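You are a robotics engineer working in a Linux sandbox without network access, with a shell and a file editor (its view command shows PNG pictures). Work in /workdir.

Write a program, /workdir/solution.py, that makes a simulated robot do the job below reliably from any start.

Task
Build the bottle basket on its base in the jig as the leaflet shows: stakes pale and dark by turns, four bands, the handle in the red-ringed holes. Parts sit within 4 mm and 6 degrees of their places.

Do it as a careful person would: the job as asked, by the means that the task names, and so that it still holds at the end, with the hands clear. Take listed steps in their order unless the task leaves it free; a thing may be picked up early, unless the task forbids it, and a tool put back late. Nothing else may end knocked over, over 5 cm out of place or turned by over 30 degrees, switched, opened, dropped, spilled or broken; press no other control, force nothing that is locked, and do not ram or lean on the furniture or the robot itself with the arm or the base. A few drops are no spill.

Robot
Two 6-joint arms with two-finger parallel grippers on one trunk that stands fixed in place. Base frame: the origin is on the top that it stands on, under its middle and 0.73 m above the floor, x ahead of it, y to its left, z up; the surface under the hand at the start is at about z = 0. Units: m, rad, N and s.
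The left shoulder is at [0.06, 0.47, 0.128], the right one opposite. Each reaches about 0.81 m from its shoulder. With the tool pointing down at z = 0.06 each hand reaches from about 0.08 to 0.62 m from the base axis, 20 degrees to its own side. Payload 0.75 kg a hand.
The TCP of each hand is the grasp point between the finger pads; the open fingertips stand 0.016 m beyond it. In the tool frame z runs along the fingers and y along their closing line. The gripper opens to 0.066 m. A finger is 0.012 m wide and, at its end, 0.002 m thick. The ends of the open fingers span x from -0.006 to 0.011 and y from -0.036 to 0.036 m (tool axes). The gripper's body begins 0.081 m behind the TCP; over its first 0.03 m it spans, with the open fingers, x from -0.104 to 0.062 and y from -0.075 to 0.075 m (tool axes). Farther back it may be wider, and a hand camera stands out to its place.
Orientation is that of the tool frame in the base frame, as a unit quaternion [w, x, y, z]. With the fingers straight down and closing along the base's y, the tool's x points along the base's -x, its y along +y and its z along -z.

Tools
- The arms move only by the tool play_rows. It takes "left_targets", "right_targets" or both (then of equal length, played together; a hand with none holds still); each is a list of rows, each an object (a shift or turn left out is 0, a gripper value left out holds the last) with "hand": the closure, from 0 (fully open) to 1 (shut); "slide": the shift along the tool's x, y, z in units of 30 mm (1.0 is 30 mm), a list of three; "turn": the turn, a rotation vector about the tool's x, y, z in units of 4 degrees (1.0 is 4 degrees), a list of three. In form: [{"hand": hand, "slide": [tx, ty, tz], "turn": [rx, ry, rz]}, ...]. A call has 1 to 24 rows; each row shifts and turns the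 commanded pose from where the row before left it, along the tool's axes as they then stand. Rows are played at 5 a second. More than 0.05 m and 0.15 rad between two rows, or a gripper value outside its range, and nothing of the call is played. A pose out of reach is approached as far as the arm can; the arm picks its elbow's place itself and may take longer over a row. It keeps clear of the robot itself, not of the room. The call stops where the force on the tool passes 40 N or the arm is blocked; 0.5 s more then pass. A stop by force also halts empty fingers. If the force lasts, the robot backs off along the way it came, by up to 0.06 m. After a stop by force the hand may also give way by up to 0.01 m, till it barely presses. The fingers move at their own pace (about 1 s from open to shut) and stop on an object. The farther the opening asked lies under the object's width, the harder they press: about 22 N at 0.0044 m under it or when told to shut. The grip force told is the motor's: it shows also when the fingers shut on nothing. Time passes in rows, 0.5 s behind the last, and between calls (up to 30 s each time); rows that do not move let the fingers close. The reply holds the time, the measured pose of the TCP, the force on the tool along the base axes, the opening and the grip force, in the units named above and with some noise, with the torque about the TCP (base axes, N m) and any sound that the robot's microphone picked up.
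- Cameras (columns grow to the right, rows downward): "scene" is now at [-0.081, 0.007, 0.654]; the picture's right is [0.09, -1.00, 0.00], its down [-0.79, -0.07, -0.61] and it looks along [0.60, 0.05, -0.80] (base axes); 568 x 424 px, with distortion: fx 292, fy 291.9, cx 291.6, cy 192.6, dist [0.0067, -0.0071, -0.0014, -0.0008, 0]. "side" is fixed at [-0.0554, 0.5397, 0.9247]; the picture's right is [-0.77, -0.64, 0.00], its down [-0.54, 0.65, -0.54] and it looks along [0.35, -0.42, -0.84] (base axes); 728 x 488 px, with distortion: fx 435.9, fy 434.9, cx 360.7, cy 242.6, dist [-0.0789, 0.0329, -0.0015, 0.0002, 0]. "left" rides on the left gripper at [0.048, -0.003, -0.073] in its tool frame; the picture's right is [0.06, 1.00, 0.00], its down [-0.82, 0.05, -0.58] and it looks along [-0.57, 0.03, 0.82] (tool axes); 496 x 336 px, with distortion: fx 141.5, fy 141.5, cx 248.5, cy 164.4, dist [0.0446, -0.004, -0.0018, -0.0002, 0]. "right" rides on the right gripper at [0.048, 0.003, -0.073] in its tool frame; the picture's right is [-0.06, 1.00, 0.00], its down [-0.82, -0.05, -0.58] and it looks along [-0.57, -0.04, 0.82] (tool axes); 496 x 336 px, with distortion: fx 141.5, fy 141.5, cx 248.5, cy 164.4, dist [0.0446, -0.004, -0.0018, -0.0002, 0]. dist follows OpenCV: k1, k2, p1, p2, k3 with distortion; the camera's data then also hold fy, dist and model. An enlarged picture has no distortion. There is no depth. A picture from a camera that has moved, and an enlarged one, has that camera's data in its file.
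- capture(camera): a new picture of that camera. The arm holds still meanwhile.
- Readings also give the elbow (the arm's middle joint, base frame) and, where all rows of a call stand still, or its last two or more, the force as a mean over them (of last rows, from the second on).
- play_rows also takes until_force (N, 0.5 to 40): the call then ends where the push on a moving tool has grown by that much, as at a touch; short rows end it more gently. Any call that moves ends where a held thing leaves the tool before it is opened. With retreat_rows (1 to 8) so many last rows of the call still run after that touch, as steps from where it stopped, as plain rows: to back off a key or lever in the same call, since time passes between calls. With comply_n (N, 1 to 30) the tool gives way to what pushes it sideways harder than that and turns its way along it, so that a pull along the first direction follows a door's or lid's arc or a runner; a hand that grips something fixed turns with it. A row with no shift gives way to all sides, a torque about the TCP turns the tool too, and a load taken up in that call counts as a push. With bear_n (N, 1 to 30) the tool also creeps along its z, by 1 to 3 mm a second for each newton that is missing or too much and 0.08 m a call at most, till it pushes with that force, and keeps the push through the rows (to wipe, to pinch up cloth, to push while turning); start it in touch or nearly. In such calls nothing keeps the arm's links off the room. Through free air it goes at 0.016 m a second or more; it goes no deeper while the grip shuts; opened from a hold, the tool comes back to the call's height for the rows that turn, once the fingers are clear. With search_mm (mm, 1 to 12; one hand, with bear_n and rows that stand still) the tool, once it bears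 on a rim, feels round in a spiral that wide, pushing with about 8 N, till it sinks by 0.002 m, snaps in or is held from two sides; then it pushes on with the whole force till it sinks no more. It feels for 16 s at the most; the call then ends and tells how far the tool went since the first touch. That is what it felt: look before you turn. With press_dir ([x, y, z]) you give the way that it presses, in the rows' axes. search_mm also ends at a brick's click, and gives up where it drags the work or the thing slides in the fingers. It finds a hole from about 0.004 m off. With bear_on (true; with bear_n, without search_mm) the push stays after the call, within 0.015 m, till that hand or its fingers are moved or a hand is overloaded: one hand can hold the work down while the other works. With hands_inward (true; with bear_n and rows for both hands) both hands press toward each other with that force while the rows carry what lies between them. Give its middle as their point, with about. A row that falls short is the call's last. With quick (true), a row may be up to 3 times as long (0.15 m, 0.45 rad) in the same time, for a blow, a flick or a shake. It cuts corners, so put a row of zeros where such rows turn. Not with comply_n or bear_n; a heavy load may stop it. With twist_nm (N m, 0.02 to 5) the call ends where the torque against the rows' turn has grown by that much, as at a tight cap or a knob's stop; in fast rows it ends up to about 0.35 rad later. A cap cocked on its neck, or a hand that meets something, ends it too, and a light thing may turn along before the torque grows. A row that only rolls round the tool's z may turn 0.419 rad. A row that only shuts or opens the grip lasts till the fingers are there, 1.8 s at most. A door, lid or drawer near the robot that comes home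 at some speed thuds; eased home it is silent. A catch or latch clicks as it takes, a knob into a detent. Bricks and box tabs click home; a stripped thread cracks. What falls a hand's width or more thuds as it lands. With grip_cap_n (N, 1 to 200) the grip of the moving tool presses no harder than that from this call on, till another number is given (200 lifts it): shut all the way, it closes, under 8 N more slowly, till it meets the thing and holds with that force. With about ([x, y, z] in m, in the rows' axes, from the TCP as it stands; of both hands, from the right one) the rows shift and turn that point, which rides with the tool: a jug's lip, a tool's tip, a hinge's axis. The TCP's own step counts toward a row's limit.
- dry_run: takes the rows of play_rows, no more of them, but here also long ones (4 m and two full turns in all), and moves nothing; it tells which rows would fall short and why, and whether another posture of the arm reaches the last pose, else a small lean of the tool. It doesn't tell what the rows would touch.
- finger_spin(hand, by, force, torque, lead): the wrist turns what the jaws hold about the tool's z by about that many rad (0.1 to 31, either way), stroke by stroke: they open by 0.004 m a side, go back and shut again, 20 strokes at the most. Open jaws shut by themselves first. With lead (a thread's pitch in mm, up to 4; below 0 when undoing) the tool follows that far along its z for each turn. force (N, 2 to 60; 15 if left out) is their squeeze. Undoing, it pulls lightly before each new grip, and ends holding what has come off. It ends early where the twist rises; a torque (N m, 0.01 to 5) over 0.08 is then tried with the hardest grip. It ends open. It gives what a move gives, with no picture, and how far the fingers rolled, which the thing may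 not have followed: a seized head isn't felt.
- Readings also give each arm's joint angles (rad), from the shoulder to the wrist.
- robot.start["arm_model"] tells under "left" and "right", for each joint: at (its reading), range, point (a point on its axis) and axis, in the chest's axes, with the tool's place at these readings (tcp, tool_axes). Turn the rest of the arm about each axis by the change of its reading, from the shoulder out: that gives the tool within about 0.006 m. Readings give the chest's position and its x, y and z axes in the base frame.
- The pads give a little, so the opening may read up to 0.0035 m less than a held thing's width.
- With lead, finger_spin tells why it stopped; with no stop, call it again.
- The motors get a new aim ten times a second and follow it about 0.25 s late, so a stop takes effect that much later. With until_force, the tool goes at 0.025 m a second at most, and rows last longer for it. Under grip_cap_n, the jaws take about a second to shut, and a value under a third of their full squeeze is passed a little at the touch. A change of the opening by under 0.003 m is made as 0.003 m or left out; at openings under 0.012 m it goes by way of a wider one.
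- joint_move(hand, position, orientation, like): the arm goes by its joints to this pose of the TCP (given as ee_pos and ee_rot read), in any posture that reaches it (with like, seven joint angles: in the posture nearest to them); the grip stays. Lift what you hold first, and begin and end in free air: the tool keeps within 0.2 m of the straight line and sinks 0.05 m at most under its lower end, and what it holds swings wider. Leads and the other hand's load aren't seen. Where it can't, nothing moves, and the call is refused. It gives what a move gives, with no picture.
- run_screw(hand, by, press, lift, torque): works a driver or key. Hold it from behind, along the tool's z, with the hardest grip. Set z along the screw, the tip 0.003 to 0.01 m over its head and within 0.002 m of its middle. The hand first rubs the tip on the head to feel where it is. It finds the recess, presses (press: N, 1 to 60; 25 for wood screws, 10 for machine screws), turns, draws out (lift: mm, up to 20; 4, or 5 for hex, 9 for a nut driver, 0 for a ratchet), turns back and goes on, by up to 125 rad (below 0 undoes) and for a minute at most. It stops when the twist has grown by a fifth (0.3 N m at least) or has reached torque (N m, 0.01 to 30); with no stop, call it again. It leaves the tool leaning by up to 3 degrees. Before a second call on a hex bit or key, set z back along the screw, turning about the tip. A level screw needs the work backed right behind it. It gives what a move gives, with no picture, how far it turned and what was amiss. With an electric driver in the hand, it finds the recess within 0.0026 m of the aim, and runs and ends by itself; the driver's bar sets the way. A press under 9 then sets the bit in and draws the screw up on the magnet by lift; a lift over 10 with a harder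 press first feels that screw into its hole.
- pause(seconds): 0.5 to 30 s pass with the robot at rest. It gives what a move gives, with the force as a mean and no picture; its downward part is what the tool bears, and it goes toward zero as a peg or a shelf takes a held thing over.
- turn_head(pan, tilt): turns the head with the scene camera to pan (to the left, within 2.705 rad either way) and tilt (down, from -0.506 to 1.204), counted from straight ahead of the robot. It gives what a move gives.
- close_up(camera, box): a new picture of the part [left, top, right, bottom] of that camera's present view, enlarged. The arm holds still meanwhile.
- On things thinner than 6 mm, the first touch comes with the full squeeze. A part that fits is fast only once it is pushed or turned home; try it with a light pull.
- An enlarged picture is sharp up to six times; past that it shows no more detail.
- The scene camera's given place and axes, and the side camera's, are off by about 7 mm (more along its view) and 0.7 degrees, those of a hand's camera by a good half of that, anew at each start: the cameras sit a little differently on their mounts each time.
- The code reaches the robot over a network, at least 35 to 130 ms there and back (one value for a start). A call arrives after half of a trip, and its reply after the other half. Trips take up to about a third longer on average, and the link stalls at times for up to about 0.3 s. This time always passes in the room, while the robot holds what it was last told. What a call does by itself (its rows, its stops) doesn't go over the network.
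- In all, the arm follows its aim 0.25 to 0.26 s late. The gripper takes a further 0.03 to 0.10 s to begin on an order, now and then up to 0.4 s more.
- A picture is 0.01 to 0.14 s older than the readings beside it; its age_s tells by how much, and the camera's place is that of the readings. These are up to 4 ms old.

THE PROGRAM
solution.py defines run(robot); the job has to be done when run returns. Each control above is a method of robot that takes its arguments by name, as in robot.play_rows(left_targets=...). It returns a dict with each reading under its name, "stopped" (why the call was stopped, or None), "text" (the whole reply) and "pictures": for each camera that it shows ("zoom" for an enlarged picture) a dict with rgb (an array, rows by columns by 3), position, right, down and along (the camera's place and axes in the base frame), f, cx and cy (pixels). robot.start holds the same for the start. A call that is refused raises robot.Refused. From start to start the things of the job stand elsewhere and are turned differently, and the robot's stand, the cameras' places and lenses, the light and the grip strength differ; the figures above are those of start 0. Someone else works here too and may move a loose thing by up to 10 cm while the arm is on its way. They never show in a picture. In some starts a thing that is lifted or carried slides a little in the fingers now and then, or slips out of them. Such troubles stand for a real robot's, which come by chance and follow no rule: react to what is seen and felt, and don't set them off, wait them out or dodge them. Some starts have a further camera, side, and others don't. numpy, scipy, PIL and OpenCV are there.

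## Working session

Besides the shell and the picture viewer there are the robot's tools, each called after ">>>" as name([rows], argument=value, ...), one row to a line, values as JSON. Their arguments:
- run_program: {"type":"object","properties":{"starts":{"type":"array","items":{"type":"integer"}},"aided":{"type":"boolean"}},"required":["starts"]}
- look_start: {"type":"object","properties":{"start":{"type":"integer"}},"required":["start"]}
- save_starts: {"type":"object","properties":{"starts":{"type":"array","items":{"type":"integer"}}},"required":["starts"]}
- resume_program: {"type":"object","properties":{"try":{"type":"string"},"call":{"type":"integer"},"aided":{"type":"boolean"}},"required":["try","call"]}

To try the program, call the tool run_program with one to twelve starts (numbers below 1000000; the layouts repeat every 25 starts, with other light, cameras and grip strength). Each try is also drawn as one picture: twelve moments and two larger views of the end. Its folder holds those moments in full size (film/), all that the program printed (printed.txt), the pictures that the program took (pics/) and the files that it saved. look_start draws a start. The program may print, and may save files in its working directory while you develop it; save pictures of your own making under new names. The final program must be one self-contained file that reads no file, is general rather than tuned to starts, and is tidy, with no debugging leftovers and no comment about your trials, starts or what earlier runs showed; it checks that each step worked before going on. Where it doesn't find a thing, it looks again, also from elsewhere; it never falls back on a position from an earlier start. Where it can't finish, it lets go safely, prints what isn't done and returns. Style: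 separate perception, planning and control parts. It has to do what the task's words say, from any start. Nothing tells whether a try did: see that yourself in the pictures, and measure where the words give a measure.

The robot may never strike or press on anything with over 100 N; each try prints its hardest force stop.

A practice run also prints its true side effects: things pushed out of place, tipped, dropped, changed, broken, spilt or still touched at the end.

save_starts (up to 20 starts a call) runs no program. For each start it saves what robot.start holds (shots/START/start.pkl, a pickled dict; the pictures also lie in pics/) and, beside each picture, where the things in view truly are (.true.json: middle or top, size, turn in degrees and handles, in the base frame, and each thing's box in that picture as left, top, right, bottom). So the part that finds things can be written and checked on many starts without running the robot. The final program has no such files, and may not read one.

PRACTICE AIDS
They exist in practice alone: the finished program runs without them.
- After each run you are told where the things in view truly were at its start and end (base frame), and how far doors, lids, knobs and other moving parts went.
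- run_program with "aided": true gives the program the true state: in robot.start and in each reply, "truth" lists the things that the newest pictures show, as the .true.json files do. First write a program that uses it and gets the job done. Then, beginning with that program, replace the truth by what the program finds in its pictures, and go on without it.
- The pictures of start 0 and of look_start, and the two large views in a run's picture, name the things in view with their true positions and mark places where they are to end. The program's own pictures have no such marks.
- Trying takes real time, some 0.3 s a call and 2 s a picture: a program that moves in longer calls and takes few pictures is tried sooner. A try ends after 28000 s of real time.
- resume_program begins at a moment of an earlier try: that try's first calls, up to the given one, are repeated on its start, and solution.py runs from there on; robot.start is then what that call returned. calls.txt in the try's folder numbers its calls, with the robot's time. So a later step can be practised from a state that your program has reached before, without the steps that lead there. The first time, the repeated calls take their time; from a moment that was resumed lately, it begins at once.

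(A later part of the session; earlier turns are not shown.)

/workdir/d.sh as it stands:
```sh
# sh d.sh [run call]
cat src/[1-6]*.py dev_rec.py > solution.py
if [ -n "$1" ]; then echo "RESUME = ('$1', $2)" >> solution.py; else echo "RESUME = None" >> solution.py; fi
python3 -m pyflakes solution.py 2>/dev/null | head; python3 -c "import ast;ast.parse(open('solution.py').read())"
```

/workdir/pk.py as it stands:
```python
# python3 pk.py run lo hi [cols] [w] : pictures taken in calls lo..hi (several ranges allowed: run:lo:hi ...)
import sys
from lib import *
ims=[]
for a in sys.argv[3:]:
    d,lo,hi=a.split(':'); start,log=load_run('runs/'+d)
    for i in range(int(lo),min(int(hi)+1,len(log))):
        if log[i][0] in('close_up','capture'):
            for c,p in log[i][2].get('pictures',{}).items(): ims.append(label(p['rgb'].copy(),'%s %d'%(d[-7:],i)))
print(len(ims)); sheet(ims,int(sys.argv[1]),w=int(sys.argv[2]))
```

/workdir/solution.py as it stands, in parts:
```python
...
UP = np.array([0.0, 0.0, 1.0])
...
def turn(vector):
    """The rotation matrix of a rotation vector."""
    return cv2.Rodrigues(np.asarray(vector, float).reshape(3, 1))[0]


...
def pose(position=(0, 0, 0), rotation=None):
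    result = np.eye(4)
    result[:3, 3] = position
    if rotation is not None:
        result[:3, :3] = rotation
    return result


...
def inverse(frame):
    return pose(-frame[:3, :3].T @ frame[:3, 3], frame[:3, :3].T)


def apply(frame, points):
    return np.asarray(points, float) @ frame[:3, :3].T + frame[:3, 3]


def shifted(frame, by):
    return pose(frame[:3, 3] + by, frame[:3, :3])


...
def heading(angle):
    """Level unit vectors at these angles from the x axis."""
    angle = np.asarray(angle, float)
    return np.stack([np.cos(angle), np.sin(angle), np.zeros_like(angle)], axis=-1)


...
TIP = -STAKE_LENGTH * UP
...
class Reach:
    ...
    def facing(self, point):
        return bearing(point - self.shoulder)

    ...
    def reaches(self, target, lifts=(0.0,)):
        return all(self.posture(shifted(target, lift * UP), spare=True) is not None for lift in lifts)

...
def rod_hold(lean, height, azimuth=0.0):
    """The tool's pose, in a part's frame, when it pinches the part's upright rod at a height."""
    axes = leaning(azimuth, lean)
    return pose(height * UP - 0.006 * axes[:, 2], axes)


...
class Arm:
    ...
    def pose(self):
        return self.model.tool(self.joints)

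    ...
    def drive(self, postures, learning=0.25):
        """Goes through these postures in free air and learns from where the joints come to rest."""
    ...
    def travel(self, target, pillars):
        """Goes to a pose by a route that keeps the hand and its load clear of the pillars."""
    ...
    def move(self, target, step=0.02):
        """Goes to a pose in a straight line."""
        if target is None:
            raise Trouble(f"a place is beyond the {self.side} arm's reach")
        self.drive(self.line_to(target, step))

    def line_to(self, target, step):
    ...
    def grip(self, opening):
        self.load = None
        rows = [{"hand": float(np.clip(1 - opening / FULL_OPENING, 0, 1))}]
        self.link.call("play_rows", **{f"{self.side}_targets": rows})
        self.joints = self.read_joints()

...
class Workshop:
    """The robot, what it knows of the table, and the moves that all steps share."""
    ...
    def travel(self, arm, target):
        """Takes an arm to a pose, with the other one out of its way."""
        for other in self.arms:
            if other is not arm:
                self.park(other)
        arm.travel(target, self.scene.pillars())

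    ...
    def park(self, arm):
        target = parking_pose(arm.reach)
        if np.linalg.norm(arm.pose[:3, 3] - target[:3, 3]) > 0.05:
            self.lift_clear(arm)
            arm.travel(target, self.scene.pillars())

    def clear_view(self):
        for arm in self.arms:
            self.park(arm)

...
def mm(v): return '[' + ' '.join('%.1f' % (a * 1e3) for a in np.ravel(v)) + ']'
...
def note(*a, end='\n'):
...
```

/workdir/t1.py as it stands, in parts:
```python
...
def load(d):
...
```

```bash
cd /workdir && cat runs/025_start*/notes.txt | cut -c1-300
```

```text
left abs5 12 mean [1.6 -0.3 2.6 6.3] sd [0.8 0.9 1.4 2.5]
left rel5 12 mean [1.4 0.1 2.1 6.3] sd [0.8 0.5 1.4 2.5]
left abs10 12 mean [1.3 0.0 2.2 5.3] sd [0.9 0.8 1.4 1.0]
left stair 12 mean [0.1 -0.0 0.8 4.0] sd [0.5 0.9 1.5 0.0]
left slow5 12 mean [1.2 0.1 2.1 6.2] sd [1.4 1.1 1.9 2.9]
left aim5 12 mean [1.2 0.2 2.7 5.3] sd [1.6 0.6 2.2 2.4]
left abs5f 12 mean [1.3 0.4 2.4 6.8] sd [0.8 0.8 1.2 2.6]
right abs5 9 mean [0.8 0.2 0.9 6.0] sd [0.6 0.8 2.7 4.2]
right rel5 7 mean [0.9 0.2 0.8 6.9] sd [0.6 0.3 2.7 2.7]
right abs10 9 mean [0.9 -0.0 0.9 6.2] sd [0.7 0.8 2.0 2.6]
right stair 4 mean [-0.3 0.1 1.2 4.0] sd [0.2 0.6 1.7 0.0]
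right aim5 5 mean [2.5 0.8 3.1 5.4] sd [1.9 1.2 2.0 1.0]
right abs5f 5 mean [0.5 0.1 1.3 5.8] sd [0.6 0.6 1.7 2.3]
right slow5 8 mean [0.6 0.4 1.6 5.4] sd [1.4 0.9 1.8 3.2]
left abs5 12 mean [1.7 0.2 2.8 5.9] sd [1.1 0.7 2.1 2.7]
left rel5 12 mean [1.4 -0.1 2.1 7.3] sd [1.4 0.8 1.9 3.1]
left abs10 12 mean [1.6 -0.3 2.2 7.7] sd [1.3 1.0 1.3 3.5]
left stair 12 mean [0.4 0.2 0.2 4.0] sd [1.2 0.9 1.6 0.0]
left slow5 12 mean [1.1 0.2 2.4 6.4] sd [1.0 1.2 2.0 2.4]
left aim5 12 mean [2.4 0.3 3.9 7.3] sd [2.0 0.9 2.7 3.6]
left abs5f 12 mean [0.8 -0.0 1.8 6.8] sd [1.4 1.0 1.9 3.1]
right abs5 9 mean [0.2 -0.4 -0.9 11.2] sd [1.0 0.7 1.7 6.0]
right rel5 7 mean [0.5 0.1 0.2 7.4] sd [0.4 0.7 1.6 4.1]
right abs10 9 mean [0.2 -0.0 -1.8 5.2] sd [1.2 1.0 2.8 2.0]
right stair 4 mean [0.3 0.7 0.3 4.0] sd [0.7 0.7 1.8 0.0]
right aim5 5 mean [0.5 0.1 0.0 11.4] sd [0.7 0.5 2.6 2.6]
right abs5f 5 mean [0.9 -0.3 1.8 5.6] sd [1.4 0.9 2.1 1.6]
right slow5 8 mean [0.8 -0.8 0.0 8.7] sd [0.8 1.2 3.0 3.9]
```

```bash
cd /workdir && cat > exp.py <<'E'

def _exp(robot):
    shop=Workshop(robot); rng=np.random.default_rng(0)
    hold=rod_hold(np.radians(27),-0.01); tip=apply(inverse(hold),TIP); res={}
    shop.clear_view(); raw=[]
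    for arm in shop.arms:
     arm.grip(0.0); first=True
     for trial in range(8):
      for m in itertools.product((0.003,0.005,0.009),(0.25,0.5,0.8)):
        while True:
          top=np.array([0.35,0.06 if arm.side=='left' else 0.0,0.17])+0.058*heading(rng.uniform(0,6.3)); fr=pose(top,turn(arm.reach.facing(top)*UP)); tool=fr@hold
          if arm.reach.reaches(tool,(0,0.07)): break
        st,g=m
        if first: shop.travel(arm,shifted(tool,0.07*UP)); first=False
        arm.move(shifted(tool,7*st*UP)); E=[]; Q=[]
        for k in range(6,0,-1):
            t=shifted(tool,k*st*UP); P=arm.line_to(t,0.003); arm.drive(P,g); E.append((apply(arm.pose,tip)-apply(t,tip))@fr[:3,:3]); Q.append(np.r_[arm.joints-P[-1],arm.aim-arm.joints,arm.trend])
        res.setdefault(m,[]).append(E); raw.append((arm.side,m,np.array(E),np.array(Q)))
     for m,R in res.items():
        R=np.array(R); note(arm.side,m,'rms by step',mm(np.sqrt((R[:,:,:2]**2).sum(-1).mean(0))),'late mean',mm(R[:,3:].mean((0,1))),'sd',mm(R[:,3:].std((0,1))))
     res={}; shop.park(arm)
    _pickle.dump(raw,open('raw.pkl','wb'))
_run=_exp
E
sh d.sh; cat exp.py >> solution.py
```

```text
(no output)
```

>>> run_program(starts=[10], aided=true)

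```text
start 10: the program ran to its end; ended at 1158 s after 1016 calls; force stops 0; side effects: none; picture: runs/026_start10/film.png
truly, at the start (base frame, m): pale stake middle [0.4, 0.311, 0.069], turned -90.0 degrees; pale stake middle [0.44, 0.311, 0.069], turned -90.0 degrees; pale stake middle [0.4, 0.277, 0.069], turned -90.0 degrees; pale stake middle [0.44, 0.277, 0.069], turned -90.0 degrees; pale stake middle [0.4, 0.243, 0.069], turned -90.0 degrees; pale stake middle [0.441, 0.242, 0.069], turned -90.0 degrees; pale stake middle [0.399, 0.208, 0.069], turned -90.0 degrees; pale stake middle [0.44, 0.209, 0.069], turned -90.0 degrees; dark stake middle [0.4, -0.091, 0.069], turned -90.0 degrees; dark stake middle [0.44, -0.091, 0.069], turned -90.0 degrees; dark stake middle [0.4, -0.125, 0.069], turned -90.0 degrees; dark stake middle [0.44, -0.125, 0.069], turned -90.0 degrees; dark stake middle [0.4, -0.159, 0.069], turned -90.0 degrees; dark stake middle [0.44, -0.159, 0.069], turned -90.0 degrees; black woven band middle [0.211, -0.111, 0.012], turned -167.0 degrees; striped woven band middle [0.246, 0.444, 0.012], turned -147.0 degrees
truly, at the end (base frame, m): pale stake middle [0.4, 0.311, 0.069], turned -90.0 degrees; pale stake middle [0.44, 0.311, 0.069], turned -90.0 degrees; pale stake middle [0.4, 0.277, 0.069], turned -90.0 degrees; pale stake middle [0.44, 0.277, 0.069], turned -90.0 degrees; pale stake middle [0.4, 0.243, 0.069], turned -90.0 degrees; pale stake middle [0.441, 0.242, 0.069], turned -90.0 degrees; pale stake middle [0.399, 0.208, 0.069], turned -90.0 degrees; pale stake middle [0.44, 0.209, 0.069], turned -90.0 degrees; dark stake middle [0.4, -0.091, 0.069], turned -90.0 degrees; dark stake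 middle [0.44, -0.091, 0.069], turned -90.0 degrees; dark stake middle [0.4, -0.125, 0.069], turned -90.0 degrees; dark stake middle [0.44, -0.125, 0.069], turned -90.0 degrees; dark stake middle [0.4, -0.159, 0.069], turned -90.0 degrees; dark stake middle [0.44, -0.159, 0.069], turned -90.0 degrees; black woven band middle [0.211, -0.111, 0.012], turned -167.0 degrees; striped woven band middle [0.246, 0.444, 0.012], turned -147.0 degrees

 calls 1016
```

```bash
cd /workdir && cat runs/026_start*/notes.txt | cut -c1-300
```

```text
left (0.003, 0.25) rms by step [2.3 2.1 1.3 1.2 1.2 1.3] late mean [0.2 -0.0 0.4] sd [0.5 1.1 1.2]
left (0.003, 0.5) rms by step [1.9 1.9 1.1 1.2 1.4 0.9] late mean [0.0 -0.2 0.3] sd [0.6 1.0 1.3]
left (0.003, 0.8) rms by step [2.7 1.7 1.5 1.4 1.8 1.8] late mean [-0.1 0.1 0.4] sd [1.1 1.2 1.7]
left (0.005, 0.25) rms by step [2.1 1.7 1.9 1.2 1.6 1.1] late mean [0.3 -0.6 0.3] sd [0.6 1.0 0.9]
left (0.005, 0.5) rms by step [2.4 1.9 1.6 1.1 1.4 1.2] late mean [0.3 -0.2 0.7] sd [0.5 1.0 1.0]
left (0.005, 0.8) rms by step [2.2 2.1 1.6 1.6 1.4 0.7] late mean [0.1 -0.1 0.5] sd [0.6 1.1 1.5]
left (0.009, 0.25) rms by step [2.2 2.0 1.9 1.9 1.5 1.0] late mean [0.3 -0.4 -0.0] sd [0.5 1.3 0.8]
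left (0.009, 0.5) rms by step [2.1 1.2 1.0 0.8 0.8 1.2] late mean [0.1 -0.2 0.2] sd [0.4 0.8 1.0]
left (0.009, 0.8) rms by step [2.2 1.0 1.1 1.0 1.7 0.8] late mean [0.0 -0.1 0.2] sd [0.6 1.1 1.7]
right (0.003, 0.25) rms by step [1.8 1.8 1.2 1.2 1.1 1.2] late mean [0.2 0.1 0.4] sd [0.6 1.0 1.3]
right (0.003, 0.5) rms by step [1.4 1.2 0.8 1.0 1.2 1.1] late mean [0.0 0.0 0.5] sd [0.6 0.9 1.2]
right (0.003, 0.8) rms by step [1.4 1.1 1.3 1.5 1.1 1.7] late mean [0.1 -0.1 0.7] sd [0.6 1.3 1.8]
right (0.005, 0.25) rms by step [1.5 1.5 1.2 1.3 1.2 1.2] late mean [0.0 0.6 -0.1] sd [0.7 0.9 1.4]
right (0.005, 0.5) rms by step [1.4 1.0 1.0 1.0 1.2 0.9] late mean [0.1 0.2 0.0] sd [0.5 0.9 1.4]
right (0.005, 0.8) rms by step [1.6 0.9 1.1 1.3 2.0 1.2] late mean [0.0 0.2 -0.1] sd [0.6 1.4 1.5]
right (0.009, 0.25) rms by step [2.0 1.6 1.2 1.0 1.0 0.9] late mean [0.3 0.2 1.0] sd [0.4 0.8 1.5]
right (0.009, 0.5) rms by step [1.5 1.1 1.4 1.0 1.2 1.0] late mean [0.1 0.1 0.5] sd [0.5 0.9 1.6]
right (0.009, 0.8) rms by step [1.3 1.3 1.2 1.0 1.6 1.2] late mean [-0.1 0.2 -0.2] sd [0.6 1.1 1.8]
```

```bash
cd /workdir && cat > q6.py <<'E'
from lib import *
raw=pickle.load(open('runs/026_start10/raw.pkl','rb'))
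for g in (0.25,0.5,0.8):
    E=np.array([r[2] for r in raw if r[1][1]==g]); Q=np.array([r[3] for r in raw if r[1][1]==g])
    print(g,'joint err sd',mm(Q[:,2:,:6].std((0,1))))
    for ax in range(3):
        a,b=E[:,2:-1,ax].ravel(),E[:,3:,ax].ravel(); c=np.polyfit(a,b,1); print('  axis',ax,'slope %.2f'%c[0],'resid',mm((b-np.polyval(c,a)).std()),end='')
    a,b=np.linalg.norm(E[:,2:-1,:2],axis=-1).ravel(),np.linalg.norm(E[:,3:,:2],axis=-1).ravel()
    print('\n  P(<1.6)',(b<0.0016).mean(),'gated',[(t,(a<t*1e-3).mean().round(2),(b[a<t*1e-3]<0.0016).mean().round(2)) for t in (0.6,0.9,1.2)])
for r in [r for r in raw if r[1]==(0.005,0.5)][:6]:
    print(r[0]); 
    for e,q in zip(r[2],r[3]): print('  y',mm(e[1]),'err j0 j3 j5',mm(q[[0,3,5]]),'aim-q',mm(q[[6,9,11]]),'trend',q[[12,15]].round(1))
E
python3 q6.py
```

```text
0.25 joint err sd [1.8 3.2 3.8 2.7 4.1 3.2]
  axis 0 slope 0.24 resid [0.6]  axis 1 slope 0.70 resid [0.7]  axis 2 slope 0.56 resid [1.0]
  P(<1.6) 0.8194444444444444 gated [(0.6, np.float64(0.22), np.float64(0.97)), (0.9, np.float64(0.36), np.float64(0.94)), (1.2, np.float64(0.56), np.float64(0.96))]
0.5 joint err sd [1.3 2.8 3.7 2.9 4.3 3.2]
  axis 0 slope 0.11 resid [0.5]  axis 1 slope 0.41 resid [0.9]  axis 2 slope 0.13 resid [1.3]
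  P(<1.6) 0.8680555555555556 gated [(0.6, np.float64(0.26), np.float64(0.95)), (0.9, np.float64(0.57), np.float64(0.9)), (1.2, np.float64(0.72), np.float64(0.9))]
0.8 joint err sd [1.5 3.3 3.9 3.7 4.3 3.8]
  axis 0 slope -0.13 resid [0.7]  axis 1 slope 0.18 resid [1.2]  axis 2 slope 0.08 resid [1.7]
  P(<1.6) 0.7708333333333334 gated [(0.6, np.float64(0.2), np.float64(0.76)), (0.9, np.float64(0.42), np.float64(0.77)), (1.2, np.float64(0.58), np.float64(0.74))]
left
  y [-1.7] err j0 j3 j5 [4.2 -2.3 0.5] aim-q [-2.2 3.5 -7.1] trend [-0.1  1. ]
  y [-2.5] err j0 j3 j5 [4.6 0.1 -2.2] aim-q [-6.5 2.3 -4.7] trend [-1.  1.]
  y [-2.0] err j0 j3 j5 [3.2 1.7 -5.9] aim-q [-7.4 0.6 2.2] trend [-1.  1.]
  y [-0.8] err j0 j3 j5 [2.9 -3.3 3.9] aim-q [-8.7 3.7 0.7] trend [-1.   0.5]
  y [0.0] err j0 j3 j5 [1.1 -3.0 4.2] aim-q [-8.3 6.1 -5.2] trend [-1.  1.]
  y [0.2] err j0 j3 j5 [0.6 -2.1 0.8] aim-q [-8.4 6.7 -7.7] trend [-1.  1.]
left
  y [-2.3] err j0 j3 j5 [2.9 2.0 4.0] aim-q [-5.3 0.5 -10.0] trend [-1.   0.5]
  y [-2.4] err j0 j3 j5 [3.4 1.6 2.6] aim-q [-7.3 -1.3 -11.5] trend [-1.  -0.1]
  y [-0.9] err j0 j3 j5 [2.7 -1.7 -1.2] aim-q [-8.3 0.3 -9.0] trend [-1.  -0.6]
  y [0.4] err j0 j3 j5 [-0.7 1.8 -9.2] aim-q [-6.2 -1.4 0.8] trend [-1.  -0.1]
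  y [0.3] err j0 j3 j5 [-1.6 1.9 0.3] aim-q [-4.5 -3.4 4.2] trend [-0.8 -0.6]
  y [0.8] err j0 j3 j5 [-2.0 0.3 3.2] aim-q [-2.4 -3.6 0.9] trend [-0.3 -1. ]
left
  y [1.3] err j0 j3 j5 [-0.3 -5.1 6.0] aim-q [1.4 9.6 -13.2] trend [1. 1.]
  y [0.5] err j0 j3 j5 [0.1 -0.3 -8.4] aim-q [1.2 7.4 -1.9] trend [1. 1.]
  y [-0.8] err j0 j3 j5 [0.2 3.0 -2.2] aim-q [1.0 4.2 3.7] trend [1. 1.]
  y [-1.3] err j0 j3 j5 [0.1 4.7 -1.3] aim-q [0.8 -0.8 5.9] trend [0.9 0.1]
  y [0.1] err j0 j3 j5 [0.0 -1.5 5.9] aim-q [0.8 0.9 -0.2] trend [ 0.9 -1. ]
  y [-0.1] err j0 j3 j5 [0.6 -1.4 2.9] aim-q [0.2 2.4 -5.4] trend [ 0.9 -0.6]
left
  y [-1.2] err j0 j3 j5 [1.0 2.2 3.0] aim-q [-5.9 2.8 -7.6] trend [-1. -0.]
  y [-0.5] err j0 j3 j5 [0.2 1.8 -0.9] aim-q [-5.6 0.7 -7.1] trend [-1.  -0.7]
  y [0.9] err j0 j3 j5 [0.1 -3.1 -1.3] aim-q [-5.6 4.1 -5.5] trend [-1. -1.]
  y [0.9] err j0 j3 j5 [0.1 -3.3 -1.3] aim-q [-5.6 7.7 -3.6] trend [-1.  -0.1]
  y [-0.6] err j0 j3 j5 [0.4 1.8 -1.1] aim-q [-6.0 6.2 -2.0] trend [-1.   0.9]
  y [-0.6] err j0 j3 j5 [0.1 2.2 -0.7] aim-q [-5.8 3.8 -0.9] trend [-1.   0.4]
left
  y [1.2] err j0 j3 j5 [1.1 -7.0 4.1] aim-q [1.0 11.6 -11.8] trend [1.  0.4]
  y [-1.3] err j0 j3 j5 [1.8 1.8 -1.3] aim-q [-0.9 7.7 -9.1] trend [0.7 1. ]
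  y [-1.8] err j0 j3 j5 [2.4 3.3 -6.1] aim-q [-3.5 4.2 -2.4] trend [0.2 0.5]
  y [0.0] err j0 j3 j5 [1.9 -3.4 0.2] aim-q [-5.5 7.3 -0.1] trend [-0.6 -0.5]
  y [-0.7] err j0 j3 j5 [2.1 -2.0 3.2] aim-q [-7.6 9.6 -3.4] trend [-1.   0.5]
  y [-1.2] err j0 j3 j5 [2.2 -0.4 3.0] aim-q [-8.8 10.0 -7.7] trend [-1.  1.]
left
  y [3.4] err j0 j3 j5 [-5.2 -1.7 1.1] aim-q [5.5 3.3 -3.2] trend [ 1. -0.]
  y [1.8] err j0 j3 j5 [-1.8 -2.8 0.8] aim-q [4.8 6.3 -4.5] trend [1.  0.5]
  y [1.0] err j0 j3 j5 [-0.5 -2.8 2.6] aim-q [4.4 8.8 -7.5] trend [1. 1.]
  y [0.3] err j0 j3 j5 [0.7 -2.6 0.8] aim-q [3.4 10.0 -9.4] trend [1. 1.]
  y [-3.1] err j0 j3 j5 [2.0 7.4 -3.9] aim-q [1.3 1.3 -5.5] trend [0.8 1. ]
  y [-2.4] err j0 j3 j5 [2.0 5.1 -4.5] aim-q [-0.9 -4.2 0.7] trend [ 0.2 -1. ]
```

```bash
cd /workdir && grep -o "TROUBLE.*\|STOPPED.*" runs/0{17,18,19,20,21}*/notes.txt | cut -c1-200; grep -h "" runs/021_start14/notes.txt | grep -n -A4 -B3 "STOPPED" | cut -c1-500; grep -h "" runs/021_start7/notes.txt | grep -n -A2 -B3 "TROUBLE" | cut -c1-500
```

```text
runs/017_start16/notes.txt:TROUBLE a place is beyond the right arm's reach
runs/017_start16/notes.txt:TROUBLE a place is beyond the right arm's reach
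runs/017_start16/notes.txt:TROUBLE a place is beyond the right arm's reach
runs/018_start1/notes.txt:TROUBLE no dark stake is left in the rack
runs/018_start1/notes.txt:TROUBLE no dark stake is left in the rack
runs/018_start1/notes.txt:TROUBLE no dark stake is left in the rack
runs/018_start4/notes.txt:TROUBLE a place is beyond the right arm's reach
runs/018_start4/notes.txt:TROUBLE no black band was found
runs/018_start4/notes.txt:TROUBLE no black band was found
runs/018_start5/notes.txt:TROUBLE no dark stake is left in the rack
runs/018_start5/notes.txt:TROUBLE no dark stake is left in the rack
runs/018_start5/notes.txt:TROUBLE no dark stake is left in the rack
runs/021_start14/notes.txt:TROUBLE 621 the striped band was not gripped
runs/021_start14/notes.txt:STOPPED 641 stopped in row 4 (left hand): the held thing left the tool; the commanded pose is now the measured one
runs/021_start14/notes.txt:TROUBLE 641 the striped band has slipped from the fingers
runs/021_start7/notes.txt:TROUBLE 689 the striped band is not seen clearly in the fingers
runs/021_start8/notes.txt:TROUBLE 817 a stake does not go into its hole
runs/021_start8/notes.txt:TROUBLE 837 no pale stake is left in the rack
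runs/021_start8/notes.txt:TROUBLE 837 no pale stake is left in the rack
47-
48-623 striped 
49-tops 12[-0.3 -5.7] 1[1.8 -1.2] 5[-0.3 4.5] 15[-4.2 -0.3]
50:[('red', '[166.7 271.3]'), ('striped', '[419.7 552.2]')] left lying [-0.6 -0.8 1.5] 0.58 op 2.40 STOPPED 641 stopped in row 4 (left hand): the held thing left the tool; the commanded pose is now the measured one
51-TROUBLE 641 the striped band has slipped from the fingers
52-
53-643 striped 
54-tops 12[-0.3 -5.7] 1[1.8 -1.2] 5[-0.3 4.5] 15[-4.2 -0.3]
45-    seated [-0.2 0.6 0.0] 0.62 ([0.355, 0.061, 0.038], 0) 
46-656 striped 
47-tops 12[-0.3 -2.4] 1[4.2 -1.2]
48:[('red', '[262.1 254.1]'), ('striped', '[250.4 -331.0]'), ('striped', '[342.1 556.8]')] right lying [0.6 -1.9 0.1] 0.60 op 1.60 held [-1.1 -1.3 0.7] [0.40 1.08 1.14] 0.71 AGAIN held [-0.8 -0.9 0.4] [0.55 0.75 0.82] 0.70 held [5.9 -1.2 -2.0] [-2.93 3.59 -4.80] 0.48 AGAIN held [5.4 1.5 -3.6] [-3.15 2.93 -4.63] 0.55 AGAIN held [-0.1 0.1 -3.1] [-2.88 1.07 -0.25] 0.51 AGAIN held [5.5 -0.7 -2.1] [-3.30 3.70 -5.82] 0.50 AGAIN TROUBLE 689 the striped band is not seen clearly in the fingers
49-
50-715 striped 
```

```bash
cd /workdir && sed -n 44,58p runs/021_start14/notes.txt | cut -c1-500; python3 pk.py 4 400 021_start14:604:652 021_start7:678:690
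```

```text
597 striped 
tops 12[-0.3 -5.7] 1[1.8 -1.2] 5[-0.3 4.5] 15[-4.2 0.0]
[('red', '[166.7 271.3]'), ('striped', '[334.2 513.8]')] left lying [0.0 -0.4 -1.0] 0.56 op 0.00 TROUBLE 621 the striped band was not gripped

623 striped 
tops 12[-0.3 -5.7] 1[1.8 -1.2] 5[-0.3 4.5] 15[-4.2 -0.3]
[('red', '[166.7 271.3]'), ('striped', '[419.7 552.2]')] left lying [-0.6 -0.8 1.5] 0.58 op 2.40 STOPPED 641 stopped in row 4 (left hand): the held thing left the tool; the commanded pose is now the measured one
TROUBLE 641 the striped band has slipped from the fingers

643 striped 
tops 12[-0.3 -5.7] 1[1.8 -1.2] 5[-0.3 4.5] 15[-4.2 -0.3]
[('red', '[166.8 271.5]'), ('striped', '[420.5 573.2]')] left lying [-0.5 -0.9 1.1] 0.57 op 1.70 held [4.3 1.2 0.8] [-0.38 0.91 3.30] 0.59 AGAIN held [4.5 1.3 1.0] [-0.32 0.48 3.38] 0.60 held [-0.3 -0.2 -0.7] [-0.38 -0.35 -0.58] 0.63 held [0.3 0.7 0.8] [0.14 1.22 0.50] 0.62 let go [2.8 0.6 68.9] 
    seated [2.2 4.1 0.0] 0.63 ([0.357, 0.064, 0.086], 0) nudge left [1.3 0.3 1.8] 
    seated [1.1 1.2 0.0] 0.61 ([0.356, 0.061, 0.086], 0) 
684 red 
15
```

View /workdir/v/a.png

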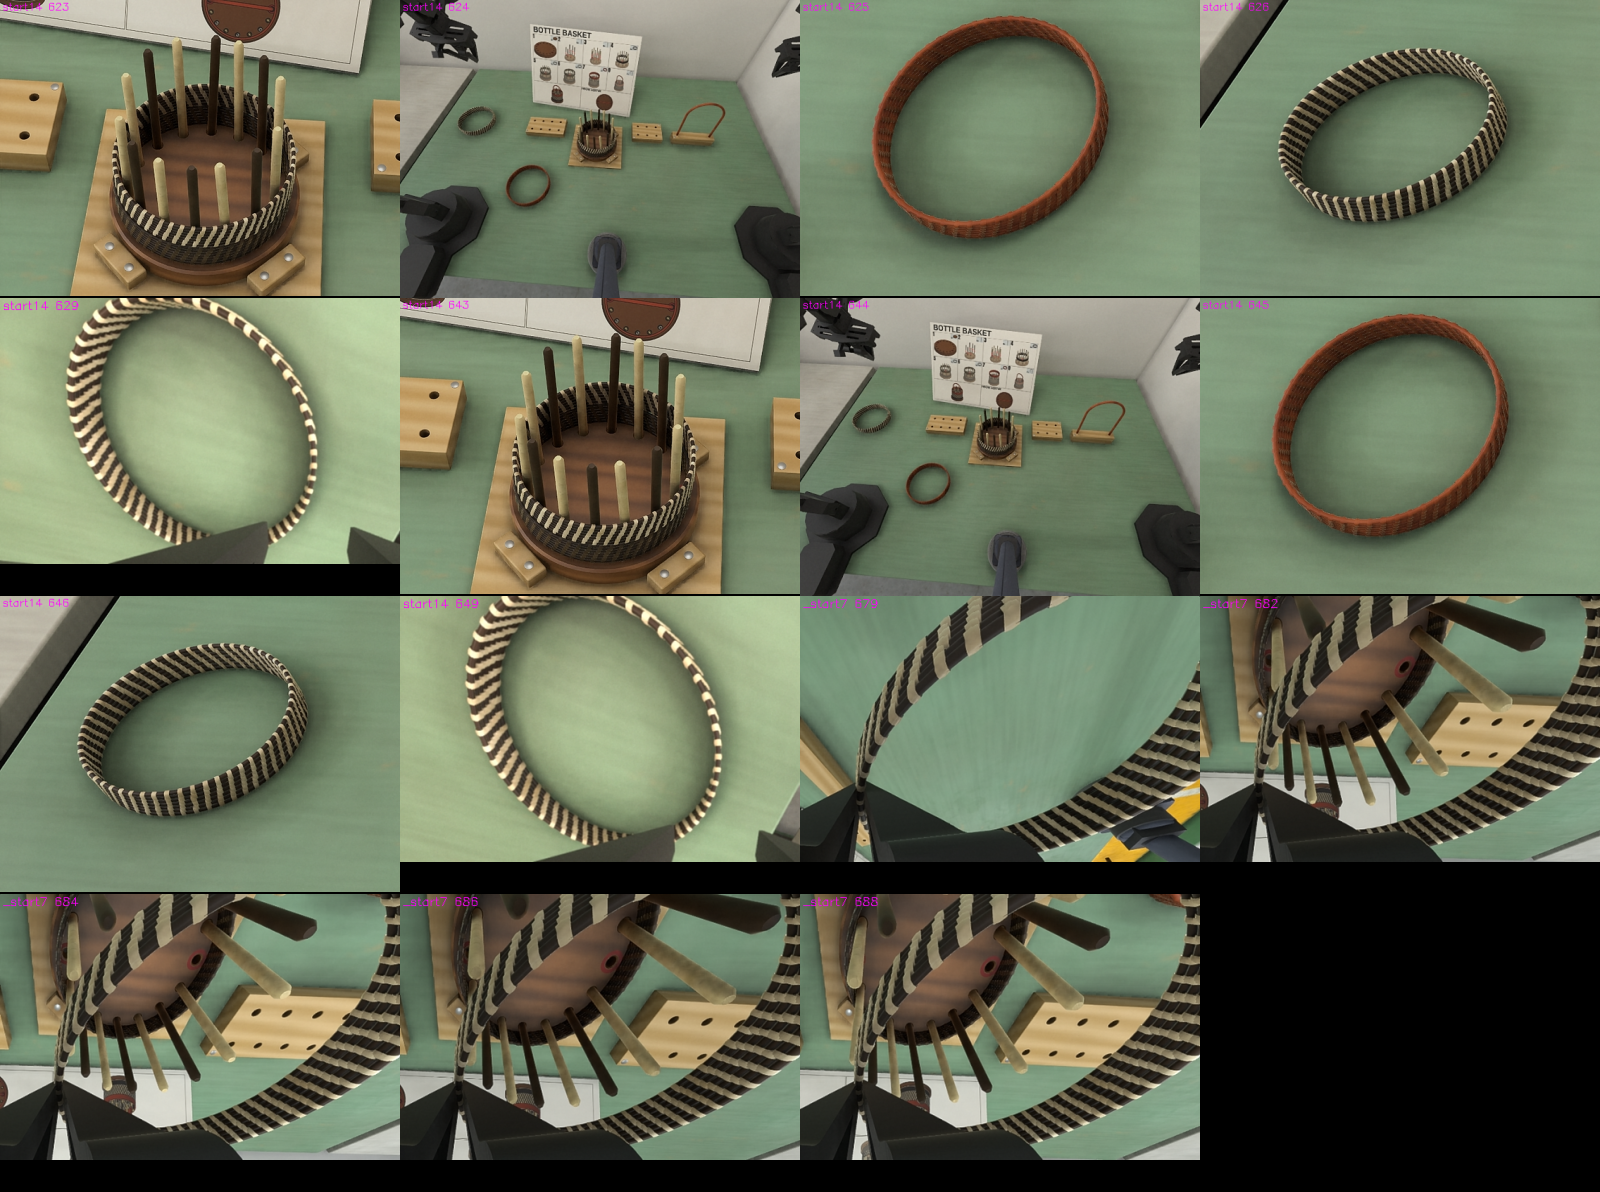

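```bash
cd /workdir && cat > q7.py <<'E'
import re,glob,numpy as np
for f in sorted(glob.glob('runs/0[12][0189]*/notes.txt')):
    t=open(f).read(); out=[]; n=0
    for l in t.split('\n'):
        m=re.match(r'(\d+) (dark|pale) (\d+) .*?op ([\d.]+) .*?held \[([^\]]*)\]',l)
        if m:
            v=np.array(m.group(5).split(),float); n+=1
            if abs(v[2])>2 or abs(v[3])>5.5 or abs(v[0])>1.5: out.append((m.group(1),m.group(5)))
    ops=re.findall(r'lying .*?op ([\d.]+) (?:held (\[[^\]]*\] \[[^\]]*\]))?',t)
    if n: print(f[5:-10],n,out,[o[0] for o in ops])
E
python3 q7.py
```

```text
018_start1 6 [('90', '-0.7 -1.0 -5.3 5.6 0.4 -5.2')] []
018_start16 14 [('254', '0.4 -0.9 4.6 -2.2 -1.6 4.6')] ['2.10', '2.10', '1.80', '1.80']
018_start3 14 [('334', '0.4 -0.6 3.8 -2.4 -0.9 3.9')] ['2.60', '2.40', '2.90', '1.40']
018_start4 14 [] ['1.60']
018_start5 6 [('198', '-1.1 -1.2 -7.9 4.2 -0.2 -7.8')] []
018_start6 14 [] ['1.60', '1.60', '1.60', '2.50']
021_start10 14 [('434', '-0.2 0.0 4.7 -1.6 -1.9 4.7')] ['2.90', '2.60', '1.60', '2.60']
021_start11 14 [] ['2.70', '1.70', '2.70', '2.70']
021_start12 14 [] ['2.90', '1.50', '1.50', '2.50']
021_start13 14 [('264', '0.5 0.3 3.2 3.8 0.0 3.2')] ['1.60', '2.80', '2.40', '2.80']
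021_start14 14 [('404', '0.2 -1.3 3.9 1.3 -0.0 3.9')] ['1.70', '2.70', '0.00', '2.40', '1.70', '2.90']
021_start15 14 [] ['1.60', '1.60', '1.60', '2.80']
021_start2 14 [] ['2.90', '1.40', '2.30', '1.40']
021_start7 14 [] ['1.60', '1.60', '1.60', '1.80', '1.60']
021_start8 14 [] []
021_start9 14 [] ['2.30', '1.70', '1.70', '2.90']
```

```bash
cd /workdir && for s in 2 7 9 10 11 12 13 14 15; do echo "== $s: $(grep -o 'let go \[[^]]*\]\|seated \[[^]]*\] [0-9.]* \(([^)]*)\)\?\|nudge [a-z]*\|NONUDGE' runs/021_start$s/notes.txt | sed 's/let go/|/; s/seated //; s/ 0.0\] [0-9.]*/]/; s/, 0\.[0-9]*\], /] /; s/nudge \(.\)[a-z]*/n\1/' | tr '\n' ' ')"; done | cut -c1-1100
```

```text
== 2: nr | [0.6 1.3 70.3] [1.2 0.2] ([0.356, -0.039] 0) | [-1.4 0.5 68.3] [-2.4 -0.5] ([0.356, -0.039] 0) nr [1.6 0.6] ([0.356, -0.039] 0) | [-1.8 -0.2 64.8] [-2.0 0.4] ([0.353, -0.039] 0) nr [1.0 -0.3] ([0.356, -0.04] 0) | [0.0 -0.5 71.3] [-1.4 -0.8] ([0.357, -0.04] 0) 
== 7: nl nl nl nl | [-1.0 0.9 74.0] [-0.2 0.6] ([0.355, 0.061] 0) | [1.4 -0.2 69.5] [1.1 -0.9] ([0.355, 0.061] 0) | [1.9 -1.8 65.0] [0.7 -1.6] ([0.356, 0.059] 0) nl nl nl | [-1.2 -1.5 71.6] [-1.6 -2.3] ([0.356, 0.059] 0) nl [-0.2 0.5] ([0.356, 0.059] 0) 
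== 9: nl | [-0.1 1.3 73.0] [0.3 -0.3] ([0.355, 0.06] 0) | [0.3 -0.5 78.7] [-0.5 -3.9] ([0.355, 0.06] 0) nl [0.1 1.8] ([0.355, 0.06] 0) | [1.4 0.7 68.7] [1.4 1.5] ([0.356, 0.062] 0) nl [1.0 0.7] ([0.356, 0.061] 0) | [1.0 -2.0 73.4] [0.8 -1.9] ([0.356, 0.061] 0) nl [-0.2 0.3] ([0.356, 0.061] 0) 
== 10: | [-1.2 0.3 75.2] [0.2 -1.6] ([0.355, 0.058] 0) nl nl nl nl nl nl | [0.2 -0.7 73.5] [0.3 -2.3] ([0.355, 0.058] 0) nl [0.2 0.4] ([0.355, 0.058] 0) nl nl nl nl | [-0.2 0.4 66.8] [-1.4 1.2] ([0.354, 0.061] 0) nl | [-0.7 -0.7 72.5] [-2.4 -0.8] ([0.354, 0.061] 0) nl [0.2 0.2] ([0.354, 0.061] 0) 
== 11: | [1.1 0.8 73.2] [1.9 -0.7] ([0.357, 0.06] 0) | [-0.3 0.7 73.4] [-0.5 -0.4] ([0.357, 0.06] 0) nl | [3.3 -0.1 68.4] [2.7 0.3] ([0.358, 0.061] 0) nl [0.6 0.1] ([0.356, 0.06] 0) nl nl | [2.6 -1.7 75.7] [2.5 -2.2] ([0.356, 0.06] 0) nl [-1.4 0.6] ([0.355, 0.061] 0) 
== 12: nl nl | [-1.7 -0.5 70.8] [-0.6 -1.3] ([0.354, 0.059] 0) | [1.6 -0.2 72.1] [0.8 -2.0] ([0.354, 0.059] 0) nr [-0.1 0.4] ([0.354, 0.059] 0) | [-0.4 -2.0 64.9] [0.4 -1.8] ([0.355, 0.058] 0) nl nl nl nl | [1.1 1.0 74.0] [1.4 1.6] ([0.355, 0.058] 0) nl [0.4 0.6] ([0.355, 0.058] 0) 
== 13: | [0.9 0.2 72.7] [-0.0 -0.5] ([0.355, 0.06] 0) | [-0.8 -0.9 71.5] [-0.6 -2.1] ([0.355, 0.06] 0) nl [0.4 2.8] ([0.355, 0.06] 0) nl [0.2 1.1] ([0.355, 0.06] 0) | [0.7 -0.7 67.5] [1.7 -0.0] ([0.356, 0.06] 0) | [2.0 1.6 73.5] [2.2 2.6] ([0.356, 0.06] 0) nl [0.4 0.6] ([0.356, 0.06] 0) 
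== 14: nl | [-1.6 0.6 69.9] [1.0 1.0] ([0.356, 0.061] 0) | [1.1 0.9 69.7] [1.6 -0.7] ([0.355, 0.061] 0) | [2.8 0.6 68.9] [2.2 4.1] ([0.357, 0.064] 0) nl [1.1 1.2] ([0.356, 0.061] 0) | [1.9 0.2 76.2] [1.5 1.2] ([0.356, 0.061] 0) 
== 15: nl | [-0.8 1.7 74.3] [-0.4 0.9] ([0.354, 0.061] 0) | [0.8 0.2 73.7] [-0.5 -0.0] ([0.354, 0.061] 0) nl | [1.4 0.3 66.9] [1.1 1.3] ([0.357, 0.062] 0) | [-0.4 0.6 71.8] [-0.6 0.4] ([0.357, 0.062] 0) 
```

```bash
cd /workdir && mkdir -p old/src_v3 && cp src/*.py old/src_v3/ && cat ed.py && for s in 2 9 11 12 13 14 15; do echo "== $s $(sed -n '/ handle standing/,$p' runs/021_start$s/notes.txt | grep -o 'MISS\|ledge\|AGAIN\|check \[[^]]*\]' | sed 's/check \[[^ ]* [^ ]* [^ ]* [^ ]* /c[/; s/ledge/l/' | tr '\n' ' ')"; done
```

```text
def sub(f,a,b,n=1):
    f=f if '/' in f or f.endswith('.py') else __import__('glob').glob('/workdir/src/%s*'%f)[0]
    s=open(f).read(); assert s.count(a)>=1,(f,a); open(f,'w').write(s.replace(a,b) if n==0 else s.replace(a,b,n))
def between(f,a,b,new):
    f=f if '/' in f or f.endswith('.py') else __import__('glob').glob('/workdir/src/%s*'%f)[0]
    s=open(f).read(); i=s.index(a); j=s.index(b,i+1) if b else len(s); open(f,'w').write(s[:i]+new+s[j:])
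== 2 AGAIN AGAIN l l l l l MISS AGAIN l l l l l l l MISS l l l l l l c[-2.1 -0.1] 
== 9 AGAIN l l l l l c[-5.3 -0.0] c[-7.3 -0.1] c[-8.7 -0.0] c[-8.7 -0.0] c[-8.9 -0.1] c[-8.9 -0.1] c[8.7 -0.1] c[1.0 -0.1] 
== 11 l l l l l c[-3.8 -0.1] 
== 12 AGAIN l l l l l c[7.9 -0.2] c[6.7 -0.1] c[0.4 -0.2] 
== 13 AGAIN l l l l l c[-4.4 -0.1] 
== 14 l l l l l c[2.5 -0.1] 
== 15 AGAIN AGAIN l l l l l c[-3.6 -0.1] 
```

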